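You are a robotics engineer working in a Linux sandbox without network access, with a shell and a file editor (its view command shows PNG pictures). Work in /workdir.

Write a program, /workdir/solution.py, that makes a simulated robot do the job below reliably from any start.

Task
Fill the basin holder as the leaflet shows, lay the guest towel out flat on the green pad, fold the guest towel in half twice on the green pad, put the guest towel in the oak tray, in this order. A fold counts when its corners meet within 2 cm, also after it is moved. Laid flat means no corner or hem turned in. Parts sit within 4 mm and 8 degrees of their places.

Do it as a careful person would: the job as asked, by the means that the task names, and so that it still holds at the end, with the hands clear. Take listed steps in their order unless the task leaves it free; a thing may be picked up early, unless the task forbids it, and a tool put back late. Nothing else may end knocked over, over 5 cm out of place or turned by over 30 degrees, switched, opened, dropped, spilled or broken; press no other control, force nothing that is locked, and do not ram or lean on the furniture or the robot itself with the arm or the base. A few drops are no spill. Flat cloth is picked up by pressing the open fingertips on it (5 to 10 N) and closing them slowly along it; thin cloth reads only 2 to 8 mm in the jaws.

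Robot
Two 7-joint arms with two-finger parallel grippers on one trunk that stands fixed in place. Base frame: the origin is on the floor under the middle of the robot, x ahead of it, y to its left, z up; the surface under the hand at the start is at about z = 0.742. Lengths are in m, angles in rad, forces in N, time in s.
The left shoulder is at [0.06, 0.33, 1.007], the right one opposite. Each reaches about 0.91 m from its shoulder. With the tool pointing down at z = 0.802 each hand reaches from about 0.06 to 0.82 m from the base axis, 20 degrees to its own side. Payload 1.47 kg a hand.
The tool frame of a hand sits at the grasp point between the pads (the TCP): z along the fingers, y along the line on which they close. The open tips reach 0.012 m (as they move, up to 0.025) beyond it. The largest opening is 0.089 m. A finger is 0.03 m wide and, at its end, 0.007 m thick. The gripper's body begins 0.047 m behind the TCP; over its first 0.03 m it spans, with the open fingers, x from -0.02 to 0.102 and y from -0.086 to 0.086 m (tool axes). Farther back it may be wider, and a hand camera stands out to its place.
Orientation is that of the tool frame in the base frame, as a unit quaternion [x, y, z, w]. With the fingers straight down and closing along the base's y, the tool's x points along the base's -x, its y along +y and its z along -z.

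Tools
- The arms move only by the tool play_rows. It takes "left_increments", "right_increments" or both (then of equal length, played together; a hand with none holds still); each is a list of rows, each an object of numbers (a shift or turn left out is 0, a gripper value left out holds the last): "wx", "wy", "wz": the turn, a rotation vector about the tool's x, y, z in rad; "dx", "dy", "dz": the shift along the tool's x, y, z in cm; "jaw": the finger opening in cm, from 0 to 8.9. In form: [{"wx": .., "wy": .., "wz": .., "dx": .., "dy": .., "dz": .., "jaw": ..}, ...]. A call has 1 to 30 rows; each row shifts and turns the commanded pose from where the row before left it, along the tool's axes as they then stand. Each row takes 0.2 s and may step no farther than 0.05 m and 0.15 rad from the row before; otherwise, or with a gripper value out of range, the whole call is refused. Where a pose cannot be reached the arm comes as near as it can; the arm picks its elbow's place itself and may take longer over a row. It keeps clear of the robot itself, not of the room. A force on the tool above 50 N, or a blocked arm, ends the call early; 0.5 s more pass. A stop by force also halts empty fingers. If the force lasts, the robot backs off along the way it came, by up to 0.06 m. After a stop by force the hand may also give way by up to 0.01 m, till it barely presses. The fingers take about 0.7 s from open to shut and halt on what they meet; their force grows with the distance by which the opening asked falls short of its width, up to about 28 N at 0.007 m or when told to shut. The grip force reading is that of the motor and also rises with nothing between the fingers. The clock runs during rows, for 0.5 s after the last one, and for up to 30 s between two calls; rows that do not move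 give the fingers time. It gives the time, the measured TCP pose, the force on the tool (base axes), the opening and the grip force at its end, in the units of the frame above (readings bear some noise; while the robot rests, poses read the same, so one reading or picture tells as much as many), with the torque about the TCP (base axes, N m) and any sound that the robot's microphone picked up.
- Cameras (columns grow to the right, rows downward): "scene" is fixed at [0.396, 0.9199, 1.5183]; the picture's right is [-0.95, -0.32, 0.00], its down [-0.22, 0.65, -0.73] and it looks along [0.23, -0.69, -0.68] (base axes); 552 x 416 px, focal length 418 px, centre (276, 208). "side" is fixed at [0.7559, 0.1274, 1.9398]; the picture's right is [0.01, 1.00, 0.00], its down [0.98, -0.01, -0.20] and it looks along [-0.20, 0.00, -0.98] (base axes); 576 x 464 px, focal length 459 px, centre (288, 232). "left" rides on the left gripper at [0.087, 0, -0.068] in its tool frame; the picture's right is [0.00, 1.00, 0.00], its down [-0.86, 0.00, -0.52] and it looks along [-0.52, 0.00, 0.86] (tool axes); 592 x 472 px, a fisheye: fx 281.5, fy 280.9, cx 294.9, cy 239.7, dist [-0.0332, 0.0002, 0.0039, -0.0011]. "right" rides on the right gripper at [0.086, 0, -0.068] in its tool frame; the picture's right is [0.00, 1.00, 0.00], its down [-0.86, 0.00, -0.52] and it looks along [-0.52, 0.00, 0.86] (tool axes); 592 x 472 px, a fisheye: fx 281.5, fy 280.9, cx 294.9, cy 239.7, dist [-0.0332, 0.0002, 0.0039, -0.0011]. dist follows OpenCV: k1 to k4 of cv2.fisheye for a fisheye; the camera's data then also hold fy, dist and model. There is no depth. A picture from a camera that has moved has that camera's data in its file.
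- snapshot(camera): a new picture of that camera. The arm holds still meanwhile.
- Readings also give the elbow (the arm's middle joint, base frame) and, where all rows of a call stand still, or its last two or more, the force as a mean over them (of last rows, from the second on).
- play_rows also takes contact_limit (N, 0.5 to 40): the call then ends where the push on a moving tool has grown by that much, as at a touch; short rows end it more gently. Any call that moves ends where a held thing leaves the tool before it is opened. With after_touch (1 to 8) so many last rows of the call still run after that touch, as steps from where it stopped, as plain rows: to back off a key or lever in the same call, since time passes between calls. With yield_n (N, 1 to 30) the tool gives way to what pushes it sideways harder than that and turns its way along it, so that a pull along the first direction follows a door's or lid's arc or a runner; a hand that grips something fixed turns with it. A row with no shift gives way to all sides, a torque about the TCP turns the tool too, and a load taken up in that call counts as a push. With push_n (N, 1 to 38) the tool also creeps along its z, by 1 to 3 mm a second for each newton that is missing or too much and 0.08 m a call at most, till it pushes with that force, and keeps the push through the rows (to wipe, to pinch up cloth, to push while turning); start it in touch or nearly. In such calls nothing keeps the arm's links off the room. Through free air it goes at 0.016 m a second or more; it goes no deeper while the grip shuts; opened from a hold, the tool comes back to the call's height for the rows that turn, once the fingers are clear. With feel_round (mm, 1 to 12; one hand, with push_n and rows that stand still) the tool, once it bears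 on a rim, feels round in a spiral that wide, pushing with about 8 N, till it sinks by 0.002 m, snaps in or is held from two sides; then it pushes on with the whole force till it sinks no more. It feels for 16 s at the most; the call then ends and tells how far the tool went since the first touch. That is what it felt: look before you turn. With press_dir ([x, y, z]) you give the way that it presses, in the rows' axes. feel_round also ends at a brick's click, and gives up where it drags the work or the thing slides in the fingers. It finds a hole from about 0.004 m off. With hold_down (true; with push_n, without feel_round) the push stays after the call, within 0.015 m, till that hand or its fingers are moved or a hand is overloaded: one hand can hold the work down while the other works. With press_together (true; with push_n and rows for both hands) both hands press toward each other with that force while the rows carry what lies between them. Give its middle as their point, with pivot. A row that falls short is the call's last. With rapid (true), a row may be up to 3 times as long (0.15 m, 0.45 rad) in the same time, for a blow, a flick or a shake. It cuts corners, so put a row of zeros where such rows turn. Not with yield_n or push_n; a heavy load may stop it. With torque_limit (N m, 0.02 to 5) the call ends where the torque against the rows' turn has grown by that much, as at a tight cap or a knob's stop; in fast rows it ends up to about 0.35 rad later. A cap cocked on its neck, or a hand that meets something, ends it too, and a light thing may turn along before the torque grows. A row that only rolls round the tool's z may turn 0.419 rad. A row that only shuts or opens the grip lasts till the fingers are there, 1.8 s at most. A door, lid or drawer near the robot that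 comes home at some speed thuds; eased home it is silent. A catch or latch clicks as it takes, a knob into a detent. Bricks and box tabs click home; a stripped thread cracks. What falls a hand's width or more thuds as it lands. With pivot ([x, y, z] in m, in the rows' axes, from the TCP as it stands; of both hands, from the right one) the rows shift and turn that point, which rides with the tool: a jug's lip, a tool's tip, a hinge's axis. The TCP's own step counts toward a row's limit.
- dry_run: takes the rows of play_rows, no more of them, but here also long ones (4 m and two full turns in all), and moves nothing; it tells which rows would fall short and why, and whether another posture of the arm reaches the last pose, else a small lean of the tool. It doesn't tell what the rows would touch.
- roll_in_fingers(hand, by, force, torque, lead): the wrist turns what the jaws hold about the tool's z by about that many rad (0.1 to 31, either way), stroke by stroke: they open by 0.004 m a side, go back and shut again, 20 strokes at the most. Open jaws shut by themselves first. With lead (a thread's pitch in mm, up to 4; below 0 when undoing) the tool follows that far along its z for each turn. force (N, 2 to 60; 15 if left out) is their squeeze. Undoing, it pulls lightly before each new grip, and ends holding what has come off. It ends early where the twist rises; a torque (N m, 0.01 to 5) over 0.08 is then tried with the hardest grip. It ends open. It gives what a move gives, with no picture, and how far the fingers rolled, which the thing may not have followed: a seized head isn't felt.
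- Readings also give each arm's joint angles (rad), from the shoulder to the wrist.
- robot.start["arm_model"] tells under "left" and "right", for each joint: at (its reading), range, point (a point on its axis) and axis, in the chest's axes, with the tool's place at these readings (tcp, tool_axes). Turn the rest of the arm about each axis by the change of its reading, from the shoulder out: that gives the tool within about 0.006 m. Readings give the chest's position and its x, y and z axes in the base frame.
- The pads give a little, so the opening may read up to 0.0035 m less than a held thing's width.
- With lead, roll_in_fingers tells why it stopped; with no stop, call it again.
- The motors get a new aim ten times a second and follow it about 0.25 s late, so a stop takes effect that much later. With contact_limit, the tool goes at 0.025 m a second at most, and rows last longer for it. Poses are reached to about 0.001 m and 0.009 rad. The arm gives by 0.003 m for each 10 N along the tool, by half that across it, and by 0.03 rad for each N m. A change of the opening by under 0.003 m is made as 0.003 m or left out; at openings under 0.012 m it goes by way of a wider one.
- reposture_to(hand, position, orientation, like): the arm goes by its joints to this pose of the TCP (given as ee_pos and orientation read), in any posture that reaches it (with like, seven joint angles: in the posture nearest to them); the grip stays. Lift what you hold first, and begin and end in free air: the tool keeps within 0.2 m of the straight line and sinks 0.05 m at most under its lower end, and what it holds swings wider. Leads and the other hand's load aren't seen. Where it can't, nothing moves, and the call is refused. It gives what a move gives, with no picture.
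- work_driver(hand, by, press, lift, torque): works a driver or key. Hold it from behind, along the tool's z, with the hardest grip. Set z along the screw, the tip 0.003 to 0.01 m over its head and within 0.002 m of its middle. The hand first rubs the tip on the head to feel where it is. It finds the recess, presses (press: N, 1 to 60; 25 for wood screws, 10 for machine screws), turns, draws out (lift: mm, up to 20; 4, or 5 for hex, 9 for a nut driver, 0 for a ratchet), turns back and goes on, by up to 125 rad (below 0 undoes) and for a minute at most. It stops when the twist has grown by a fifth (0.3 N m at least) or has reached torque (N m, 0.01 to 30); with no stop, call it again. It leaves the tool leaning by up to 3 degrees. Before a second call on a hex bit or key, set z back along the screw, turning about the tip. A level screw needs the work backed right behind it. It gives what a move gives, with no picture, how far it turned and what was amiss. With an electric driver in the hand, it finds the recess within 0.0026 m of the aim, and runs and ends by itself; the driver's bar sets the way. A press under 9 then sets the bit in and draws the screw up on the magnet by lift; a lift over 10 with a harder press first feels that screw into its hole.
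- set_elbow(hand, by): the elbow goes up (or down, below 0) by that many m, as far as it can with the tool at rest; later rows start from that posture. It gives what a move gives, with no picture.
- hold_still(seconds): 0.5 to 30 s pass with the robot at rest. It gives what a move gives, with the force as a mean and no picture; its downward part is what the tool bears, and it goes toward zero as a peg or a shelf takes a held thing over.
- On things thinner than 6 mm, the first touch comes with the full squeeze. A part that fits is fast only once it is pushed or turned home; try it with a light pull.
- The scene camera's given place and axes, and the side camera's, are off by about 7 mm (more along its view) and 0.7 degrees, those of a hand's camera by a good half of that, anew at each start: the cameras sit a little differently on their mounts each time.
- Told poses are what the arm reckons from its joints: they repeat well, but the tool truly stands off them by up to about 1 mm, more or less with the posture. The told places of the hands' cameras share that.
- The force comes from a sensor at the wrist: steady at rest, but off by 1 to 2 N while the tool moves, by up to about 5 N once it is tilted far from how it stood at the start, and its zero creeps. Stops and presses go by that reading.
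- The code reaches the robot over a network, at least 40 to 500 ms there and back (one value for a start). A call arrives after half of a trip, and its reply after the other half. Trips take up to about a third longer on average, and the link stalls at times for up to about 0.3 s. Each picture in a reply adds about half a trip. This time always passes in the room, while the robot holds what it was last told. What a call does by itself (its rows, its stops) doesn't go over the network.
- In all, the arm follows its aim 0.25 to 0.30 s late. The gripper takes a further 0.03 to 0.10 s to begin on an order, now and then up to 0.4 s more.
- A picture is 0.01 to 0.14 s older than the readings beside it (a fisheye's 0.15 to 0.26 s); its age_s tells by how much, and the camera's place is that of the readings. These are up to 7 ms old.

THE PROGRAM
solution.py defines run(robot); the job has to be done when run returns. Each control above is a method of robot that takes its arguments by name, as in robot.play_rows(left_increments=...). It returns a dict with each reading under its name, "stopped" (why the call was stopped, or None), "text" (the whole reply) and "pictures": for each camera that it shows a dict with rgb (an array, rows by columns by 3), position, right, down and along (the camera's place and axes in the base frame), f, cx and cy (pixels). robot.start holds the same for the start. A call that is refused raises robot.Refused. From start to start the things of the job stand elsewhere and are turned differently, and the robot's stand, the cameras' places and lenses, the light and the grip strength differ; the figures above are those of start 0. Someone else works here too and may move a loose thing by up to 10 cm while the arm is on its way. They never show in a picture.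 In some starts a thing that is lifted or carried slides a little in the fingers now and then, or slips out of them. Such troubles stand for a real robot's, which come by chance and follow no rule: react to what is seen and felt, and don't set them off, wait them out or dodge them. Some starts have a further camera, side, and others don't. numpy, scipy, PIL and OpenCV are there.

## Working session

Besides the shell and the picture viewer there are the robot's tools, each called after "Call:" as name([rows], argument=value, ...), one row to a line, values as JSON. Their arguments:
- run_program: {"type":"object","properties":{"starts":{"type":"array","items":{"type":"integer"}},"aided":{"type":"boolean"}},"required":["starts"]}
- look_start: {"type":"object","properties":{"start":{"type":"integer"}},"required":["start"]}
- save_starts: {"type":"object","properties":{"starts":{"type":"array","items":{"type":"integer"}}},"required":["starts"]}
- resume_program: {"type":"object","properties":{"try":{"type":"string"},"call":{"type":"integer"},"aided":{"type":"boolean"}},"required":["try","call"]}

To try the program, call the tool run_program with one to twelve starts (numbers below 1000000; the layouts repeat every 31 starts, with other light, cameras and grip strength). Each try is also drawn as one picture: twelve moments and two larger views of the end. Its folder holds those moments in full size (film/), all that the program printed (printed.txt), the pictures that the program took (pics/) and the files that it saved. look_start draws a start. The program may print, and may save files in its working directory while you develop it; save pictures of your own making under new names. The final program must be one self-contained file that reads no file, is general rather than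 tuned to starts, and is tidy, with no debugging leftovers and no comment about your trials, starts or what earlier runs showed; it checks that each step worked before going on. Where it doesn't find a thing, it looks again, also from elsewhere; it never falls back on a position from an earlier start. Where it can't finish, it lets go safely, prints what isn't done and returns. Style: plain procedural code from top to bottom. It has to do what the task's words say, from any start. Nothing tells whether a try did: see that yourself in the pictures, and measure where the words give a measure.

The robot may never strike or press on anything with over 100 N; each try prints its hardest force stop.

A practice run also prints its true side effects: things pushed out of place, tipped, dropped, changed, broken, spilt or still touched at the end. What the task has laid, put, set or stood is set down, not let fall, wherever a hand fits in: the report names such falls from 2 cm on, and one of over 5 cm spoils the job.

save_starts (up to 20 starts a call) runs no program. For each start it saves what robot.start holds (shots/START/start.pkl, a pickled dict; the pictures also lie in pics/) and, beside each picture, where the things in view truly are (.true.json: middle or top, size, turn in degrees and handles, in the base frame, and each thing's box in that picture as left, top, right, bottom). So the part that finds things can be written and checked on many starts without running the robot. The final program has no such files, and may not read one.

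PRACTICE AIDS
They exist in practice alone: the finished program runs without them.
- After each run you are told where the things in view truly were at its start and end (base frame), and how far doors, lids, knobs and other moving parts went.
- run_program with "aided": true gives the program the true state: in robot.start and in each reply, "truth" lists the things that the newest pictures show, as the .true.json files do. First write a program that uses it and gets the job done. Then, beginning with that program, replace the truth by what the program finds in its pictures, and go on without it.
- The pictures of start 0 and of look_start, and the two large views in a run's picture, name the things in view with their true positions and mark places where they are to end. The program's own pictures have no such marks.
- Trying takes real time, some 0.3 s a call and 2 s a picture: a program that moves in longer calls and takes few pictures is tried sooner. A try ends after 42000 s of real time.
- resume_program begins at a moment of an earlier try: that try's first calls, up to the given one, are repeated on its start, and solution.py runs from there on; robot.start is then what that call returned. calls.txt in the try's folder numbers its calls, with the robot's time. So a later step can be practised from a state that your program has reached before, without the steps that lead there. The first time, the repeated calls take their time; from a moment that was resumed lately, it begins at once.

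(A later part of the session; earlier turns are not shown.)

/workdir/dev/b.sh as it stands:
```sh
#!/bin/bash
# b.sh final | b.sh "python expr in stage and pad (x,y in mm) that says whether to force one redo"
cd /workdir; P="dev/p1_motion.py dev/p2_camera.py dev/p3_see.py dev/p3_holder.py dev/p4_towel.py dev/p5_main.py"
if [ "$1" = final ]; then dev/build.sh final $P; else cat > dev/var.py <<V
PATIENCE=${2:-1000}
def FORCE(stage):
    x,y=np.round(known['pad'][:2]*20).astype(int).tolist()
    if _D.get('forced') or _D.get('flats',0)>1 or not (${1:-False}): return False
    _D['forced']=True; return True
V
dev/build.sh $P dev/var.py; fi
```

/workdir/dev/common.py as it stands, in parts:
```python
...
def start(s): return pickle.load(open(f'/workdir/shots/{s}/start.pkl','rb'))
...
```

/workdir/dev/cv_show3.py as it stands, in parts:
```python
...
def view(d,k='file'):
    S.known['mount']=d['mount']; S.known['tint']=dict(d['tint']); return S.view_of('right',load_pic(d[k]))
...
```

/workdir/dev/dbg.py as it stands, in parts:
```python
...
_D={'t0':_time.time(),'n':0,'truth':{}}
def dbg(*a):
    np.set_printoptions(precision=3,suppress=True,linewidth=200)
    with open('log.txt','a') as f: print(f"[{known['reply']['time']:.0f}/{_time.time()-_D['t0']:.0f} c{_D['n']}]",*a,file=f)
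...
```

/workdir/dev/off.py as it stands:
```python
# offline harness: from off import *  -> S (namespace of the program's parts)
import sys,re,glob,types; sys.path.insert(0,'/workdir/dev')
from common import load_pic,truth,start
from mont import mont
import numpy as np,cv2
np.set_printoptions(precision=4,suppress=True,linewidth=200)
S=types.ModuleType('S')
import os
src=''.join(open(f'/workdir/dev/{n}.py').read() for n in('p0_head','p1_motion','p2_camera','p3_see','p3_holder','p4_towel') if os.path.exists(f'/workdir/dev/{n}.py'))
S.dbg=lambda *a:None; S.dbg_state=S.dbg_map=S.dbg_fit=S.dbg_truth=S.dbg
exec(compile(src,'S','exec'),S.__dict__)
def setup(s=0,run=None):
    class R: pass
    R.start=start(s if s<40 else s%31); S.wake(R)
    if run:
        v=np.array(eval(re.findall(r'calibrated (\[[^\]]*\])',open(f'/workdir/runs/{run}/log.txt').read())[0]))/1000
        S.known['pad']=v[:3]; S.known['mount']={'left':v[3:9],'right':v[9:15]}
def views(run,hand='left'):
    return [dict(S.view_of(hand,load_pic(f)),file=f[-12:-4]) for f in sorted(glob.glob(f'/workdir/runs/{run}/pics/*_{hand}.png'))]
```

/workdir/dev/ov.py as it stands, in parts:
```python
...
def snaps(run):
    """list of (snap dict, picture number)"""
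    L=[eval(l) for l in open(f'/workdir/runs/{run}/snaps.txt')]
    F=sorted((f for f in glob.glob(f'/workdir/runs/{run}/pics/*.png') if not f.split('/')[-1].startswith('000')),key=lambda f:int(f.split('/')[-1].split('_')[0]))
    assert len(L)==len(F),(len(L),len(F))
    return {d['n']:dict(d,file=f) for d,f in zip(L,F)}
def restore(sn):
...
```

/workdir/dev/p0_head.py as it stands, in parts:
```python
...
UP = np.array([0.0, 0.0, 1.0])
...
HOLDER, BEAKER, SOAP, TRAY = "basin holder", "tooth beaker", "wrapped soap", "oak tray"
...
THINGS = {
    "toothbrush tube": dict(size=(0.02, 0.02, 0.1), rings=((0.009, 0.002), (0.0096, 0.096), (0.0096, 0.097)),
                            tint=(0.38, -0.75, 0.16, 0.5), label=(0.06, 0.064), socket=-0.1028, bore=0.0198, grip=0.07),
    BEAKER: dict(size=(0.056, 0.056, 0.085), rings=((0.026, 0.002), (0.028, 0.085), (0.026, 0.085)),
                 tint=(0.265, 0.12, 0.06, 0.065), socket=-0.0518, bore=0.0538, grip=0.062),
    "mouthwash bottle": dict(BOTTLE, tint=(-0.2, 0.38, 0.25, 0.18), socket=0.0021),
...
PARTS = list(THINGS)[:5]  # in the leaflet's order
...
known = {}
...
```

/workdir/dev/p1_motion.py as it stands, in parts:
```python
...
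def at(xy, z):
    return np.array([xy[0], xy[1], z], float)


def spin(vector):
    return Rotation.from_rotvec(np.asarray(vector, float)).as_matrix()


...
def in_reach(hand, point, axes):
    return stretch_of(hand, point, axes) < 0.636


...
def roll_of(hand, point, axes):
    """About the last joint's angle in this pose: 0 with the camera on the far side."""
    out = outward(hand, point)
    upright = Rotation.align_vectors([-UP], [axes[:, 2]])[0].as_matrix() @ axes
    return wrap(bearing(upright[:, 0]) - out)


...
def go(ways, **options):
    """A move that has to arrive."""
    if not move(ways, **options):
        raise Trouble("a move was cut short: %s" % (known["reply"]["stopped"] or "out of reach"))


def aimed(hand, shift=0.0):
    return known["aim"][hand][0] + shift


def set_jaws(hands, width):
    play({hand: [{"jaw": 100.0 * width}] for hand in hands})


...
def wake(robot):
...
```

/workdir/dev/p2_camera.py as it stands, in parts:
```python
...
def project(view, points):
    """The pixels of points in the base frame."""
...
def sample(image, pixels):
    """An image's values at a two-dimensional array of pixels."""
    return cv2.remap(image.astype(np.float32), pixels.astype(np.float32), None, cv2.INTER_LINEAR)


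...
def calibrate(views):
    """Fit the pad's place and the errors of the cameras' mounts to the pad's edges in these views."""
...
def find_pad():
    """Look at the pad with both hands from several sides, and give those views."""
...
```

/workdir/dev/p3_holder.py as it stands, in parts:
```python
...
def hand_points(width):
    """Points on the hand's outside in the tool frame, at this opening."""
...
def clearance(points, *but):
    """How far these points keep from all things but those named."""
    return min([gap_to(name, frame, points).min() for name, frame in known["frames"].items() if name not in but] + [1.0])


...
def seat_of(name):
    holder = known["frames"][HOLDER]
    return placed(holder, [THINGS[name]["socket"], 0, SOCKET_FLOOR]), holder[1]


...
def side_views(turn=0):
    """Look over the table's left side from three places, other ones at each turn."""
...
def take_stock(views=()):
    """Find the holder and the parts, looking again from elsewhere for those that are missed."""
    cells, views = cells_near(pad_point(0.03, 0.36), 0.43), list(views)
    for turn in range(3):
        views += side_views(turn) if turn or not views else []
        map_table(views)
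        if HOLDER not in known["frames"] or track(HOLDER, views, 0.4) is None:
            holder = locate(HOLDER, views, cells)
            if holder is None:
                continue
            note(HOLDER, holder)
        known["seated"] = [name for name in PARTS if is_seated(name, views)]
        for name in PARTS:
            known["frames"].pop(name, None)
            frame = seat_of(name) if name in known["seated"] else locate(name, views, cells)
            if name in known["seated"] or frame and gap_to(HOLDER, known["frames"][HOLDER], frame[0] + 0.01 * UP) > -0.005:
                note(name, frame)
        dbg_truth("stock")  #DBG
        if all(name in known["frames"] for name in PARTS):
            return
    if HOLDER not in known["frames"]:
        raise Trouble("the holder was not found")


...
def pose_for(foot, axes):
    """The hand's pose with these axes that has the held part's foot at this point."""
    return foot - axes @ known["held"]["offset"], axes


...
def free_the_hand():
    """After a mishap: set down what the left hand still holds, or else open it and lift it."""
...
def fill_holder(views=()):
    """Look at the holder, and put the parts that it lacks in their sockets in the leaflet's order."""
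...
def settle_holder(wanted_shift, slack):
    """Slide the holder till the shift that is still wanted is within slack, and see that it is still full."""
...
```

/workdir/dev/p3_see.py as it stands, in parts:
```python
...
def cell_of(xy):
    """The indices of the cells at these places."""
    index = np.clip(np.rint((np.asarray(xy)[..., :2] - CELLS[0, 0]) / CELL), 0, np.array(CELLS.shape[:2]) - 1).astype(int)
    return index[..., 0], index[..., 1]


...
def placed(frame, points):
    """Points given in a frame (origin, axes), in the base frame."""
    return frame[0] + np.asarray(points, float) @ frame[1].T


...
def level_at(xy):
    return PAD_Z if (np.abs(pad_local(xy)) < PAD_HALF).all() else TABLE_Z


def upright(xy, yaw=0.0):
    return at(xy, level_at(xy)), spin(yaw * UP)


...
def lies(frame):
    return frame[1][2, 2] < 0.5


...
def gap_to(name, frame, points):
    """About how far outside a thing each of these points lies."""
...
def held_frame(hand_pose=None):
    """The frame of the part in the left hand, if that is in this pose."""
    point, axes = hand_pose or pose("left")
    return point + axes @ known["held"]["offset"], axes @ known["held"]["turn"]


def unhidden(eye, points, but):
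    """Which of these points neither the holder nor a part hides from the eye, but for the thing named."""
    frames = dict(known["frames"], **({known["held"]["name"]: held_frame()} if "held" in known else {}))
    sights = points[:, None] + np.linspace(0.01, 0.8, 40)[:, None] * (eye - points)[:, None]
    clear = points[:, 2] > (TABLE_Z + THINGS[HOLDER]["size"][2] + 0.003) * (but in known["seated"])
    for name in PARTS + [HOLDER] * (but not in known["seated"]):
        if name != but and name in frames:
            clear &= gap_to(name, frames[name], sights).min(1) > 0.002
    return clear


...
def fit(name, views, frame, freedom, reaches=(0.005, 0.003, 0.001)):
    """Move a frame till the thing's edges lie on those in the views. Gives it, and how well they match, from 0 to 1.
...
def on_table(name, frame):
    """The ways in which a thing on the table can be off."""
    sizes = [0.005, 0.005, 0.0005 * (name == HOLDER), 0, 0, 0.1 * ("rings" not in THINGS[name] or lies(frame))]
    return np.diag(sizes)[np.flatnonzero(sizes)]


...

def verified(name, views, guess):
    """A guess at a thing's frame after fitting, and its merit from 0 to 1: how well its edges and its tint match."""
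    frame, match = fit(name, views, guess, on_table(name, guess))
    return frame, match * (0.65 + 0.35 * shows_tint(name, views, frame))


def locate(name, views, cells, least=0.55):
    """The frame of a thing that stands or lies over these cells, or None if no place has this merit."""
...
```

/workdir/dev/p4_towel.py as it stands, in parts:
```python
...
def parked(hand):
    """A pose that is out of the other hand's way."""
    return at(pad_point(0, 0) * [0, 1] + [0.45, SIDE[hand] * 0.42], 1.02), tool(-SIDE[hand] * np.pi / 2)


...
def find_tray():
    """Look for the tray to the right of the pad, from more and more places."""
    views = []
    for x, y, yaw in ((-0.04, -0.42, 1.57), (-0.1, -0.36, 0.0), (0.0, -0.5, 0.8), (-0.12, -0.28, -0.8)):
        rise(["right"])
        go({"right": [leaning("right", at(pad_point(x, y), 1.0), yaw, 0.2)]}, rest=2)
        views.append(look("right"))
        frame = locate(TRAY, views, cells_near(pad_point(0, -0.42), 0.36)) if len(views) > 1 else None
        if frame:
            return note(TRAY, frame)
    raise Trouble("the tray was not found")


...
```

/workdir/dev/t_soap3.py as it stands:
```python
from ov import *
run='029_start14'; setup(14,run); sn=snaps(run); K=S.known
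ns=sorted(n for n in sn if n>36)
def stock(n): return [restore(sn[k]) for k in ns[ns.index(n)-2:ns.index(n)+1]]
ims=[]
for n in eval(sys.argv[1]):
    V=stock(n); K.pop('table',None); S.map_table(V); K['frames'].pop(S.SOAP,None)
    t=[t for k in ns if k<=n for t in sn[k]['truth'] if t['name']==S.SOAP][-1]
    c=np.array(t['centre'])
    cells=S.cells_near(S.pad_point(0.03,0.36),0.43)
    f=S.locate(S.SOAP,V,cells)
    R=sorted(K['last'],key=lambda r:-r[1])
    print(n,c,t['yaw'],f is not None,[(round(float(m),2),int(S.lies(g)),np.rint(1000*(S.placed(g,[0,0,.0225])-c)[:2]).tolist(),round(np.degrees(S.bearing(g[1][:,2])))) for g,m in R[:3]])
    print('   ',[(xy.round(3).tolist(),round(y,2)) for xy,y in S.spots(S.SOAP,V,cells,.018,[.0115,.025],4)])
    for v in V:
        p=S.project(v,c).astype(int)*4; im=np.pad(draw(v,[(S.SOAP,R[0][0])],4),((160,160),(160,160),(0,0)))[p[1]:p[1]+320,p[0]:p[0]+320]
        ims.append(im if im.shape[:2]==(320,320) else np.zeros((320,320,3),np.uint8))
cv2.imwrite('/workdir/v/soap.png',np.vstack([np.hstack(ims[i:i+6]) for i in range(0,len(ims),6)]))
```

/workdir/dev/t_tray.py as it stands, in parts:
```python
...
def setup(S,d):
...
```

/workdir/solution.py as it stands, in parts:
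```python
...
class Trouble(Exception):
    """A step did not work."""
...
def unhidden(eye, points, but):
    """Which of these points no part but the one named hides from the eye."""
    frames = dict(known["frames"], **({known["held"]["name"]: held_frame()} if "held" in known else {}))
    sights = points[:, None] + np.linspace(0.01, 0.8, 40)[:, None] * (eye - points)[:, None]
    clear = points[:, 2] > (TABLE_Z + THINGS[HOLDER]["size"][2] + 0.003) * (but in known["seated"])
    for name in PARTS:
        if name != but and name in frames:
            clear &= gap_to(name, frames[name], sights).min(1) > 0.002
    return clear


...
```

```bash
cd /workdir; cp dev/p3_see.py /tmp/see_occ.py; python3 - <<'E'
def sub(f,a,b):
    s=open(f).read(); assert s.count(a)==1,(f,a,s.count(a)); open(f,'w').write(s.replace(a,b))
F='dev/p3_see.py'
sub(F,'''    """Which of these points neither the holder nor a part hides from the eye, but for the thing named."""''','''    """Which of these points no part but the one named hides from the eye."""''')
sub(F,'''    for name in PARTS + [HOLDER] * (but not in known["seated"]):
''','''    for name in PARTS:
''')
E
cd dev; echo no-occlusion; python3 t_soap3.py "[42,49,55,110,116,122,142,149,155,176,182,188]" | grep -v '^    '; cp p3_see.py /tmp/see_noocc.py
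cp /tmp/see_occ.py p3_see.py; python3 - <<'E'
def sub(f,a,b):
    s=open(f).read(); assert s.count(a)==1,(f,a,s.count(a)); open(f,'w').write(s.replace(a,b))
F='p3_see.py'
sub(F,'''    frame, match = fit(name, views, guess, on_table(name, guess))
    return frame,''','''    frame, match = fit(name, views, guess, on_table(name, guess))
    if name in PARTS:  # a loose part cannot be inside the holder
        core = np.array([(0, y, z) for y in (-0.35, 0.35) for z in (0.15, 0.85)]) * THINGS[name]["size"]
        match *= gap_to(HOLDER, known["frames"][HOLDER], placed(frame, core)).min() > 0
    return frame,''')
E
echo occlusion; python3 t_soap3.py "[42,49,55,110,116,122,142,149,155,176,182,188]" | grep -v '^    '
```

```text
no-occlusion
42 [0.587 0.214 0.751] -163.0 True [(0.55, 1, [0.0, -1.0], 17), (0.54, 1, [0.0, -1.0], 17), (0.54, 1, [0.0, -1.0], 17)]
49 [0.587 0.214 0.751] -163.0 False [(0.53, 1, [0.0, 0.0], 18), (0.53, 1, [0.0, 0.0], 18), (0.53, 1, [0.0, 0.0], 17)]
55 [0.587 0.214 0.751] -163.0 False [(0.54, 1, [0.0, 0.0], 17), (0.54, 1, [0.0, 0.0], 17), (0.54, 1, [0.0, -0.0], 17)]
110 [0.585 0.17  0.751] -175.0 False [(0.48, 0, [177.0, -159.0], 0), (0.44, 0, [180.0, -156.0], 0), (0.43, 0, [174.0, -153.0], 0)]
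116 [0.585 0.17  0.751] -175.0 False [(0.4, 0, [175.0, -152.0], 0), (0.4, 0, [179.0, -150.0], 0), (0.4, 0, [180.0, -152.0], 0)]
122 [0.585 0.17  0.751] -175.0 False [(0.46, 1, [0.0, 1.0], 4), (0.46, 1, [0.0, 1.0], 4), (0.46, 1, [0.0, 1.0], 4)]
142 [0.585 0.17  0.751] -175.0 False [(0.52, 0, [173.0, -146.0], 0), (0.5, 0, [171.0, -149.0], 0), (0.46, 0, [178.0, -149.0], 0)]
149 [0.585 0.17  0.751] -175.0 False [(0.45, 0, [182.0, -156.0], 0), (0.44, 0, [172.0, -154.0], 0), (0.44, 0, [181.0, -155.0], 0)]
155 [0.585 0.17  0.751] -175.0 False [(0.45, 1, [-0.0, 1.0], 4), (0.44, 1, [-0.0, 1.0], 4), (0.44, 1, [-0.0, 1.0], 4)]
176 [0.585 0.17  0.751] -175.0 False [(0.49, 1, [0.0, 1.0], 5), (0.48, 1, [0.0, 1.0], 5), (0.47, 1, [0.0, 0.0], 3)]
182 [0.585 0.17  0.751] -175.0 False [(0.5, 0, [170.0, -143.0], 0), (0.47, 0, [169.0, -141.0], 0), (0.4, 0, [175.0, -141.0], 0)]
188 [0.585 0.17  0.751] -175.0 False [(0.45, 1, [0.0, 2.0], 4), (0.45, 1, [0.0, 1.0], 4), (0.45, 1, [0.0, 1.0], 4)]
occlusion
42 [0.587 0.214 0.751] -163.0 True [(0.66, 1, [-0.0, 0.0], 17), (0.65, 1, [-0.0, 1.0], 17), (0.65, 1, [-0.0, 1.0], 17)]
49 [0.587 0.214 0.751] -163.0 True [(0.67, 1, [0.0, 0.0], 17), (0.67, 1, [0.0, 0.0], 18), (0.67, 1, [0.0, 0.0], 17)]
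55 [0.587 0.214 0.751] -163.0 True [(0.57, 1, [-0.0, 1.0], 17), (0.57, 1, [-0.0, 0.0], 17), (0.56, 1, [-0.0, 1.0], 17)]
110 [0.585 0.17  0.751] -175.0 False [(0.48, 0, [177.0, -159.0], 0), (0.44, 0, [180.0, -156.0], 0), (0.43, 0, [174.0, -153.0], 0)]
116 [0.585 0.17  0.751] -175.0 True [(0.68, 1, [0.0, 1.0], 5), (0.68, 1, [0.0, 1.0], 5), (0.68, 1, [0.0, 1.0], 5)]
122 [0.585 0.17  0.751] -175.0 True [(0.6, 1, [0.0, 1.0], 4), (0.6, 1, [0.0, 1.0], 5), (0.6, 1, [0.0, 1.0], 4)]
142 [0.585 0.17  0.751] -175.0 True [(0.66, 1, [-19.0, -1.0], -175), (0.65, 1, [-19.0, -1.0], -175), (0.65, 1, [-19.0, -1.0], -175)]
149 [0.585 0.17  0.751] -175.0 True [(0.64, 1, [0.0, 1.0], 4), (0.63, 1, [0.0, 1.0], 4), (0.58, 1, [0.0, 1.0], 5)]
155 [0.585 0.17  0.751] -175.0 True [(0.59, 1, [-0.0, 1.0], 5), (0.59, 1, [-0.0, 1.0], 4), (0.59, 1, [-0.0, 1.0], 5)]
176 [0.585 0.17  0.751] -175.0 True [(0.65, 1, [0.0, 2.0], 5), (0.65, 1, [0.0, 1.0], 5), (0.65, 1, [0.0, 2.0], 5)]
182 [0.585 0.17  0.751] -175.0 True [(0.72, 1, [0.0, 1.0], 5), (0.72, 1, [0.0, 1.0], 5), (0.72, 1, [0.0, 1.0], 5)]
188 [0.585 0.17  0.751] -175.0 True [(0.6, 1, [0.0, 1.0], 4), (0.6, 1, [0.0, 1.0], 4), (0.59, 1, [0.0, 1.0], 5)]
```

```bash
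cd /workdir; diff dev/old7_p3_see.txt dev/p3_see.py; diff dev/old7_p0_head.txt dev/p0_head.py; diff dev/old7_p5_main.txt dev/p5_main.py
```

```text
138c138
<     """Which of these points no part but the one named hides from the eye."""
---
>     """Which of these points neither the holder nor a part hides from the eye, but for the thing named."""
142c142
<     for name in PARTS:
---
>     for name in PARTS + [HOLDER] * (but not in known["seated"]):
263a264,266
>     if name in PARTS:  # a loose part cannot be inside the holder
>         core = np.array([(0, y, z) for y in (-0.35, 0.35) for z in (0.15, 0.85)]) * THINGS[name]["size"]
>         match *= gap_to(HOLDER, known["frames"][HOLDER], placed(frame, core)).min() > 0
276,277c279,281
<         guesses += [fallen(name, xy, yaw + turn) for xy, yaw in spots(name, views, cells, length * 0.7, [height / 2, width / 2], 2)
<                     for turn in np.arange(0, 6, np.pi / 2 if name == SOAP else np.pi)]
---
>         level, plain = (length, thing["label"][0]) if name == SOAP else (0.7 * length, height)  # the soap's tint ends at its label
>         guesses += [fallen(name, xy + (height - plain) / 2 * heading(yaw + turn), yaw + turn)
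>                     for xy, yaw in spots(name, views, cells, level, [plain / 2, width / 2], 2) for turn in (0, np.pi)]
39c39
<     SOAP: dict(size=(0.018, 0.05, 0.045), tint=(0.09, -0.01, 0.065, 0.1), label=(0.023, 0.04), socket=0.0962,
---
>     SOAP: dict(size=(0.018, 0.05, 0.045), tint=(0.09, -0.01, 0.065, 0.1), label=(0.0255, 0.043), socket=0.0962,
47c47
< PATIENCE = 2000.0  # the time in s after which the towel is given up
---
> PATIENCE = 2400.0  # the time in s after which the towel is given up
9c9
<     for most in itertools.chain((0.018, 0.018, 0.019, 0.019), itertools.repeat(0.02)):
---
>     for most in itertools.chain((0.016, 0.016, 0.017, 0.018, 0.019), itertools.repeat(0.02)):
```

```bash
cd /workdir; python3 - <<'E'
def sub(f,a,b):
    s=open(f).read(); assert s.count(a)==1,(f,a,s.count(a)); open(f,'w').write(s.replace(a,b))
F='dev/p3_see.py'
sub(F,'''    if name in PARTS:  # a loose part cannot be inside the holder
        core = np.array([(0, y, z) for y in (-0.35, 0.35) for z in (0.15, 0.85)]) * THINGS[name]["size"]
        match *= gap_to(HOLDER, known["frames"][HOLDER], placed(frame, core)).min() > 0
    return frame,''','''    if name in PARTS and not is_possible(name, views, frame):
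        return frame, 0.0
    return frame,''')
sub(F,'''def verified(name, views, guess):''','''def is_possible(name, views, frame):
    """Whether a loose part can be in this frame: outside the holder, and a lying soap with its white label at its top."""
    if name == SOAP and lies(frame):
        label = placed(frame, [[(-0.009, y, z) for y in np.linspace(-0.018, 0.018, 7)] for z in (0.03, 0.034, 0.039)])
        if max(np.median(sample(view["blue"], project(view, label))) for view in views) < 0.05:
            return False
    core = np.array([(0, y, z) for y in (-0.35, 0.35) for z in (0.15, 0.85)]) * THINGS[name]["size"]
    return gap_to(HOLDER, known["frames"][HOLDER], placed(frame, core)).min() > 0


def verified(name, views, guess):''')
sub('dev/p3_holder.py','''            if name in known["seated"] or frame and gap_to(HOLDER, known["frames"][HOLDER], frame[0] + 0.01 * UP) > -0.005:
''','''            if frame:
''')
E
cd dev; python3 t_soap3.py "[42,49,55,110,116,122,142,149,155,176,182,188]" | grep -v '^    '
cat > t_reg2.py <<'E'
# regression of take_stock on the aided runs' side views
from ov import *
K=S.known; import time
class Again(Exception): pass
def more(turn=0): raise Again()
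S.side_views=more
tot=bad=miss=0; low=[]
for run in sorted(sum([glob.glob('/workdir/runs/'+p) for p in sys.argv[1:]],[])):
    run=run.split('/')[-1]; s=int(run.split('start')[1])
    try: setup(s,run); sn=snaps(run)
    except Exception as e: print(run,'skip'); continue
    ns=[n for n in sorted(sn) if 'left' in sn[n]['file']]
    P=lambda n:np.array(sn[n]['pose']['left'][0])
    trip=[ns[i:i+3] for i in range(len(ns)-2) if all(np.linalg.norm(P(n)-[x,y,1.06])<.006 for n,(x,y) in zip(ns[i:i+3],((.62,.24),(.53,.47),(.45,.38))))]
    for tr in trip[:5]:
        V=[restore(sn[n]) for n in tr]
        T={t['name']:t for k in sorted(sn) if k<=tr[2] for t in sn[k]['truth']}
        if not T: continue
        try: S.take_stock(V)
        except Again: pass
        out=[]; H=T[S.HOLDER]; hf=S.upright(np.array(H['centre'][:2]),np.radians(H['yaw']))
        for n in S.PARTS:
            tot+=1; t=T[n]; c=np.array(t['centre']); inside=S.gap_to(S.HOLDER,hf,S.at(c,.755))<0 and t['tilt']<9
            if n not in K['frames']: miss+=1; out.append(f'MISS {n} tilt{t["tilt"]} in{inside}'); continue
            e=np.linalg.norm(S.placed(K['frames'][n],[0,0,S.THINGS[n]['size'][2]/2])-c)
            if e>.005 or inside!=(n in K['seated']): bad+=1; out.append(f'BAD {n} {e:.3f} tilt{t["tilt"]} in{inside} seated{n in K["seated"]}')
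        if out: print(run,tr[2],out,flush=True)
print('total',tot,'bad',bad,'miss',miss)
E
(timeout 560 python3 t_reg2.py '029_*' > /tmp/reg_a.txt 2>&1 &  timeout 560 python3 t_reg2.py '025_*' > /tmp/reg_b.txt 2>&1; wait); cat /tmp/reg_a.txt /tmp/reg_b.txt
```

```text
42 [0.587 0.214 0.751] -163.0 True [(0.66, 1, [-0.0, 0.0], 17), (0.65, 1, [-0.0, 1.0], 17), (0.65, 1, [-0.0, 1.0], 17)]
49 [0.587 0.214 0.751] -163.0 True [(0.67, 1, [0.0, 0.0], 17), (0.67, 1, [0.0, 0.0], 18), (0.67, 1, [0.0, 0.0], 17)]
55 [0.587 0.214 0.751] -163.0 True [(0.57, 1, [-0.0, 1.0], 17), (0.57, 1, [-0.0, 0.0], 17), (0.56, 1, [-0.0, 1.0], 17)]
110 [0.585 0.17  0.751] -175.0 False [(0.48, 0, [177.0, -159.0], 0), (0.44, 0, [180.0, -156.0], 0), (0.43, 0, [174.0, -153.0], 0)]
116 [0.585 0.17  0.751] -175.0 True [(0.68, 1, [0.0, 1.0], 5), (0.68, 1, [0.0, 1.0], 5), (0.68, 1, [0.0, 1.0], 5)]
122 [0.585 0.17  0.751] -175.0 True [(0.6, 1, [0.0, 1.0], 4), (0.6, 1, [0.0, 1.0], 5), (0.6, 1, [0.0, 1.0], 4)]
142 [0.585 0.17  0.751] -175.0 False [(0.52, 0, [173.0, -146.0], 0), (0.5, 0, [171.0, -149.0], 0), (0.46, 0, [178.0, -149.0], 0)]
149 [0.585 0.17  0.751] -175.0 True [(0.64, 1, [0.0, 1.0], 4), (0.63, 1, [0.0, 1.0], 4), (0.58, 1, [0.0, 1.0], 5)]
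155 [0.585 0.17  0.751] -175.0 True [(0.59, 1, [-0.0, 1.0], 5), (0.59, 1, [-0.0, 1.0], 4), (0.59, 1, [-0.0, 1.0], 5)]
176 [0.585 0.17  0.751] -175.0 True [(0.65, 1, [0.0, 2.0], 5), (0.65, 1, [0.0, 1.0], 5), (0.65, 1, [0.0, 2.0], 5)]
182 [0.585 0.17  0.751] -175.0 True [(0.72, 1, [0.0, 1.0], 5), (0.72, 1, [0.0, 1.0], 5), (0.72, 1, [0.0, 1.0], 5)]
188 [0.585 0.17  0.751] -175.0 True [(0.6, 1, [0.0, 1.0], 4), (0.6, 1, [0.0, 1.0], 4), (0.59, 1, [0.0, 1.0], 5)]
029_start14 142 ['BAD mouthwash bottle 0.006 tilt90 inFalse seatedFalse', 'MISS wrapped soap tilt90 inFalse']
total 260 bad 1 miss 1
total 265 bad 0 miss 0
```

```bash
cd /workdir; cat > dev/e14.py <<'E'


real_insert = insert


def insert(name, axes):
    if name not in _D["drop"]:
        return real_insert(name, axes)
    _D["drop"].remove(name)
    rng, now = _D["rng"], known["aim"]["left"][1]
    foot, seat = held_frame()[0][:2], seat_of(name)[0][:2]
    for k in range(400):
        xy = foot + rng.random() * (seat - foot) + rng.normal(size=2) * (0.01 + 0.0002 * k)
        tilted = spin(rng.uniform(-0.7, 0.7) * UP) @ now @ spin([0, rng.choice([-0.5, 0.55]), 0])
        stop = pose_for(at(xy, level_at(xy) + 0.018), tilted)
        top = placed(held_frame(stop), THINGS[name]["size"][2] * UP)
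        if (clearance(np.r_[placed(stop, hand_points(known["held"]["width"] + 0.012))]) > 0.008
                and clearance(np.array([at(xy, 0.755), at(top, 0.755), top])) > THINGS[name]["size"][1] / 2 + 0.006
                and in_reach("left", *stop) and in_reach("left", stop[0] + 0.13 * UP, tilted) and abs(roll_of("left", *stop)) < 2.6
                and known["bare"][cell_of(xy)]):
            break
    else:
        return real_insert(name, axes)
    go({"left": [aimed("left", 0.13 * UP), (stop[0] + 0.13 * UP, tilted), stop]}, speed=0.12, rest=2)
    set_jaws(["left"], known["held"]["width"] + 0.012)
    known.pop("held")
    go({"left": [aimed("left", 0.05 * UP)]}, speed=0.06)
    dbg("TIPPED", name, xy)
    raise Trouble("the harness tipped the %s" % name)


def run(robot):
    wake(robot)
    _D['truth'].update({t['name']: t for t in robot.start['truth']})
    _D["rng"] = np.random.default_rng(int(1000 * _D['truth'][HOLDER]['centre'][0]))
    _D["drop"] = [SOAP] + [PARTS[k] for k in _D["rng"].permutation(4)[:2]]
    try:
        views = find_pad()
        go({"right": [parked("right")]})
        views += side_views()
        calibrate(views)
        fill_holder([view for view in views if view["hand"] == "left"])
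        dbg("FILLED")
        settle_holder(shift_home, 0.035)
        print("holder done")
    except Trouble as trouble:
        print("Stopping, as", trouble)
        dbg("FAILED", trouble)
    free_the_hand()
E
dev/b.sh final; python3 dev/lint.py; cp solution.py dev/final_v3.txt
dev/build.sh dev/p1_motion.py dev/p2_camera.py dev/p3_see.py dev/p3_holder.py dev/p4_towel.py dev/e14.py
```

```text
1984 solution.py
unused []
2084 solution.py
```

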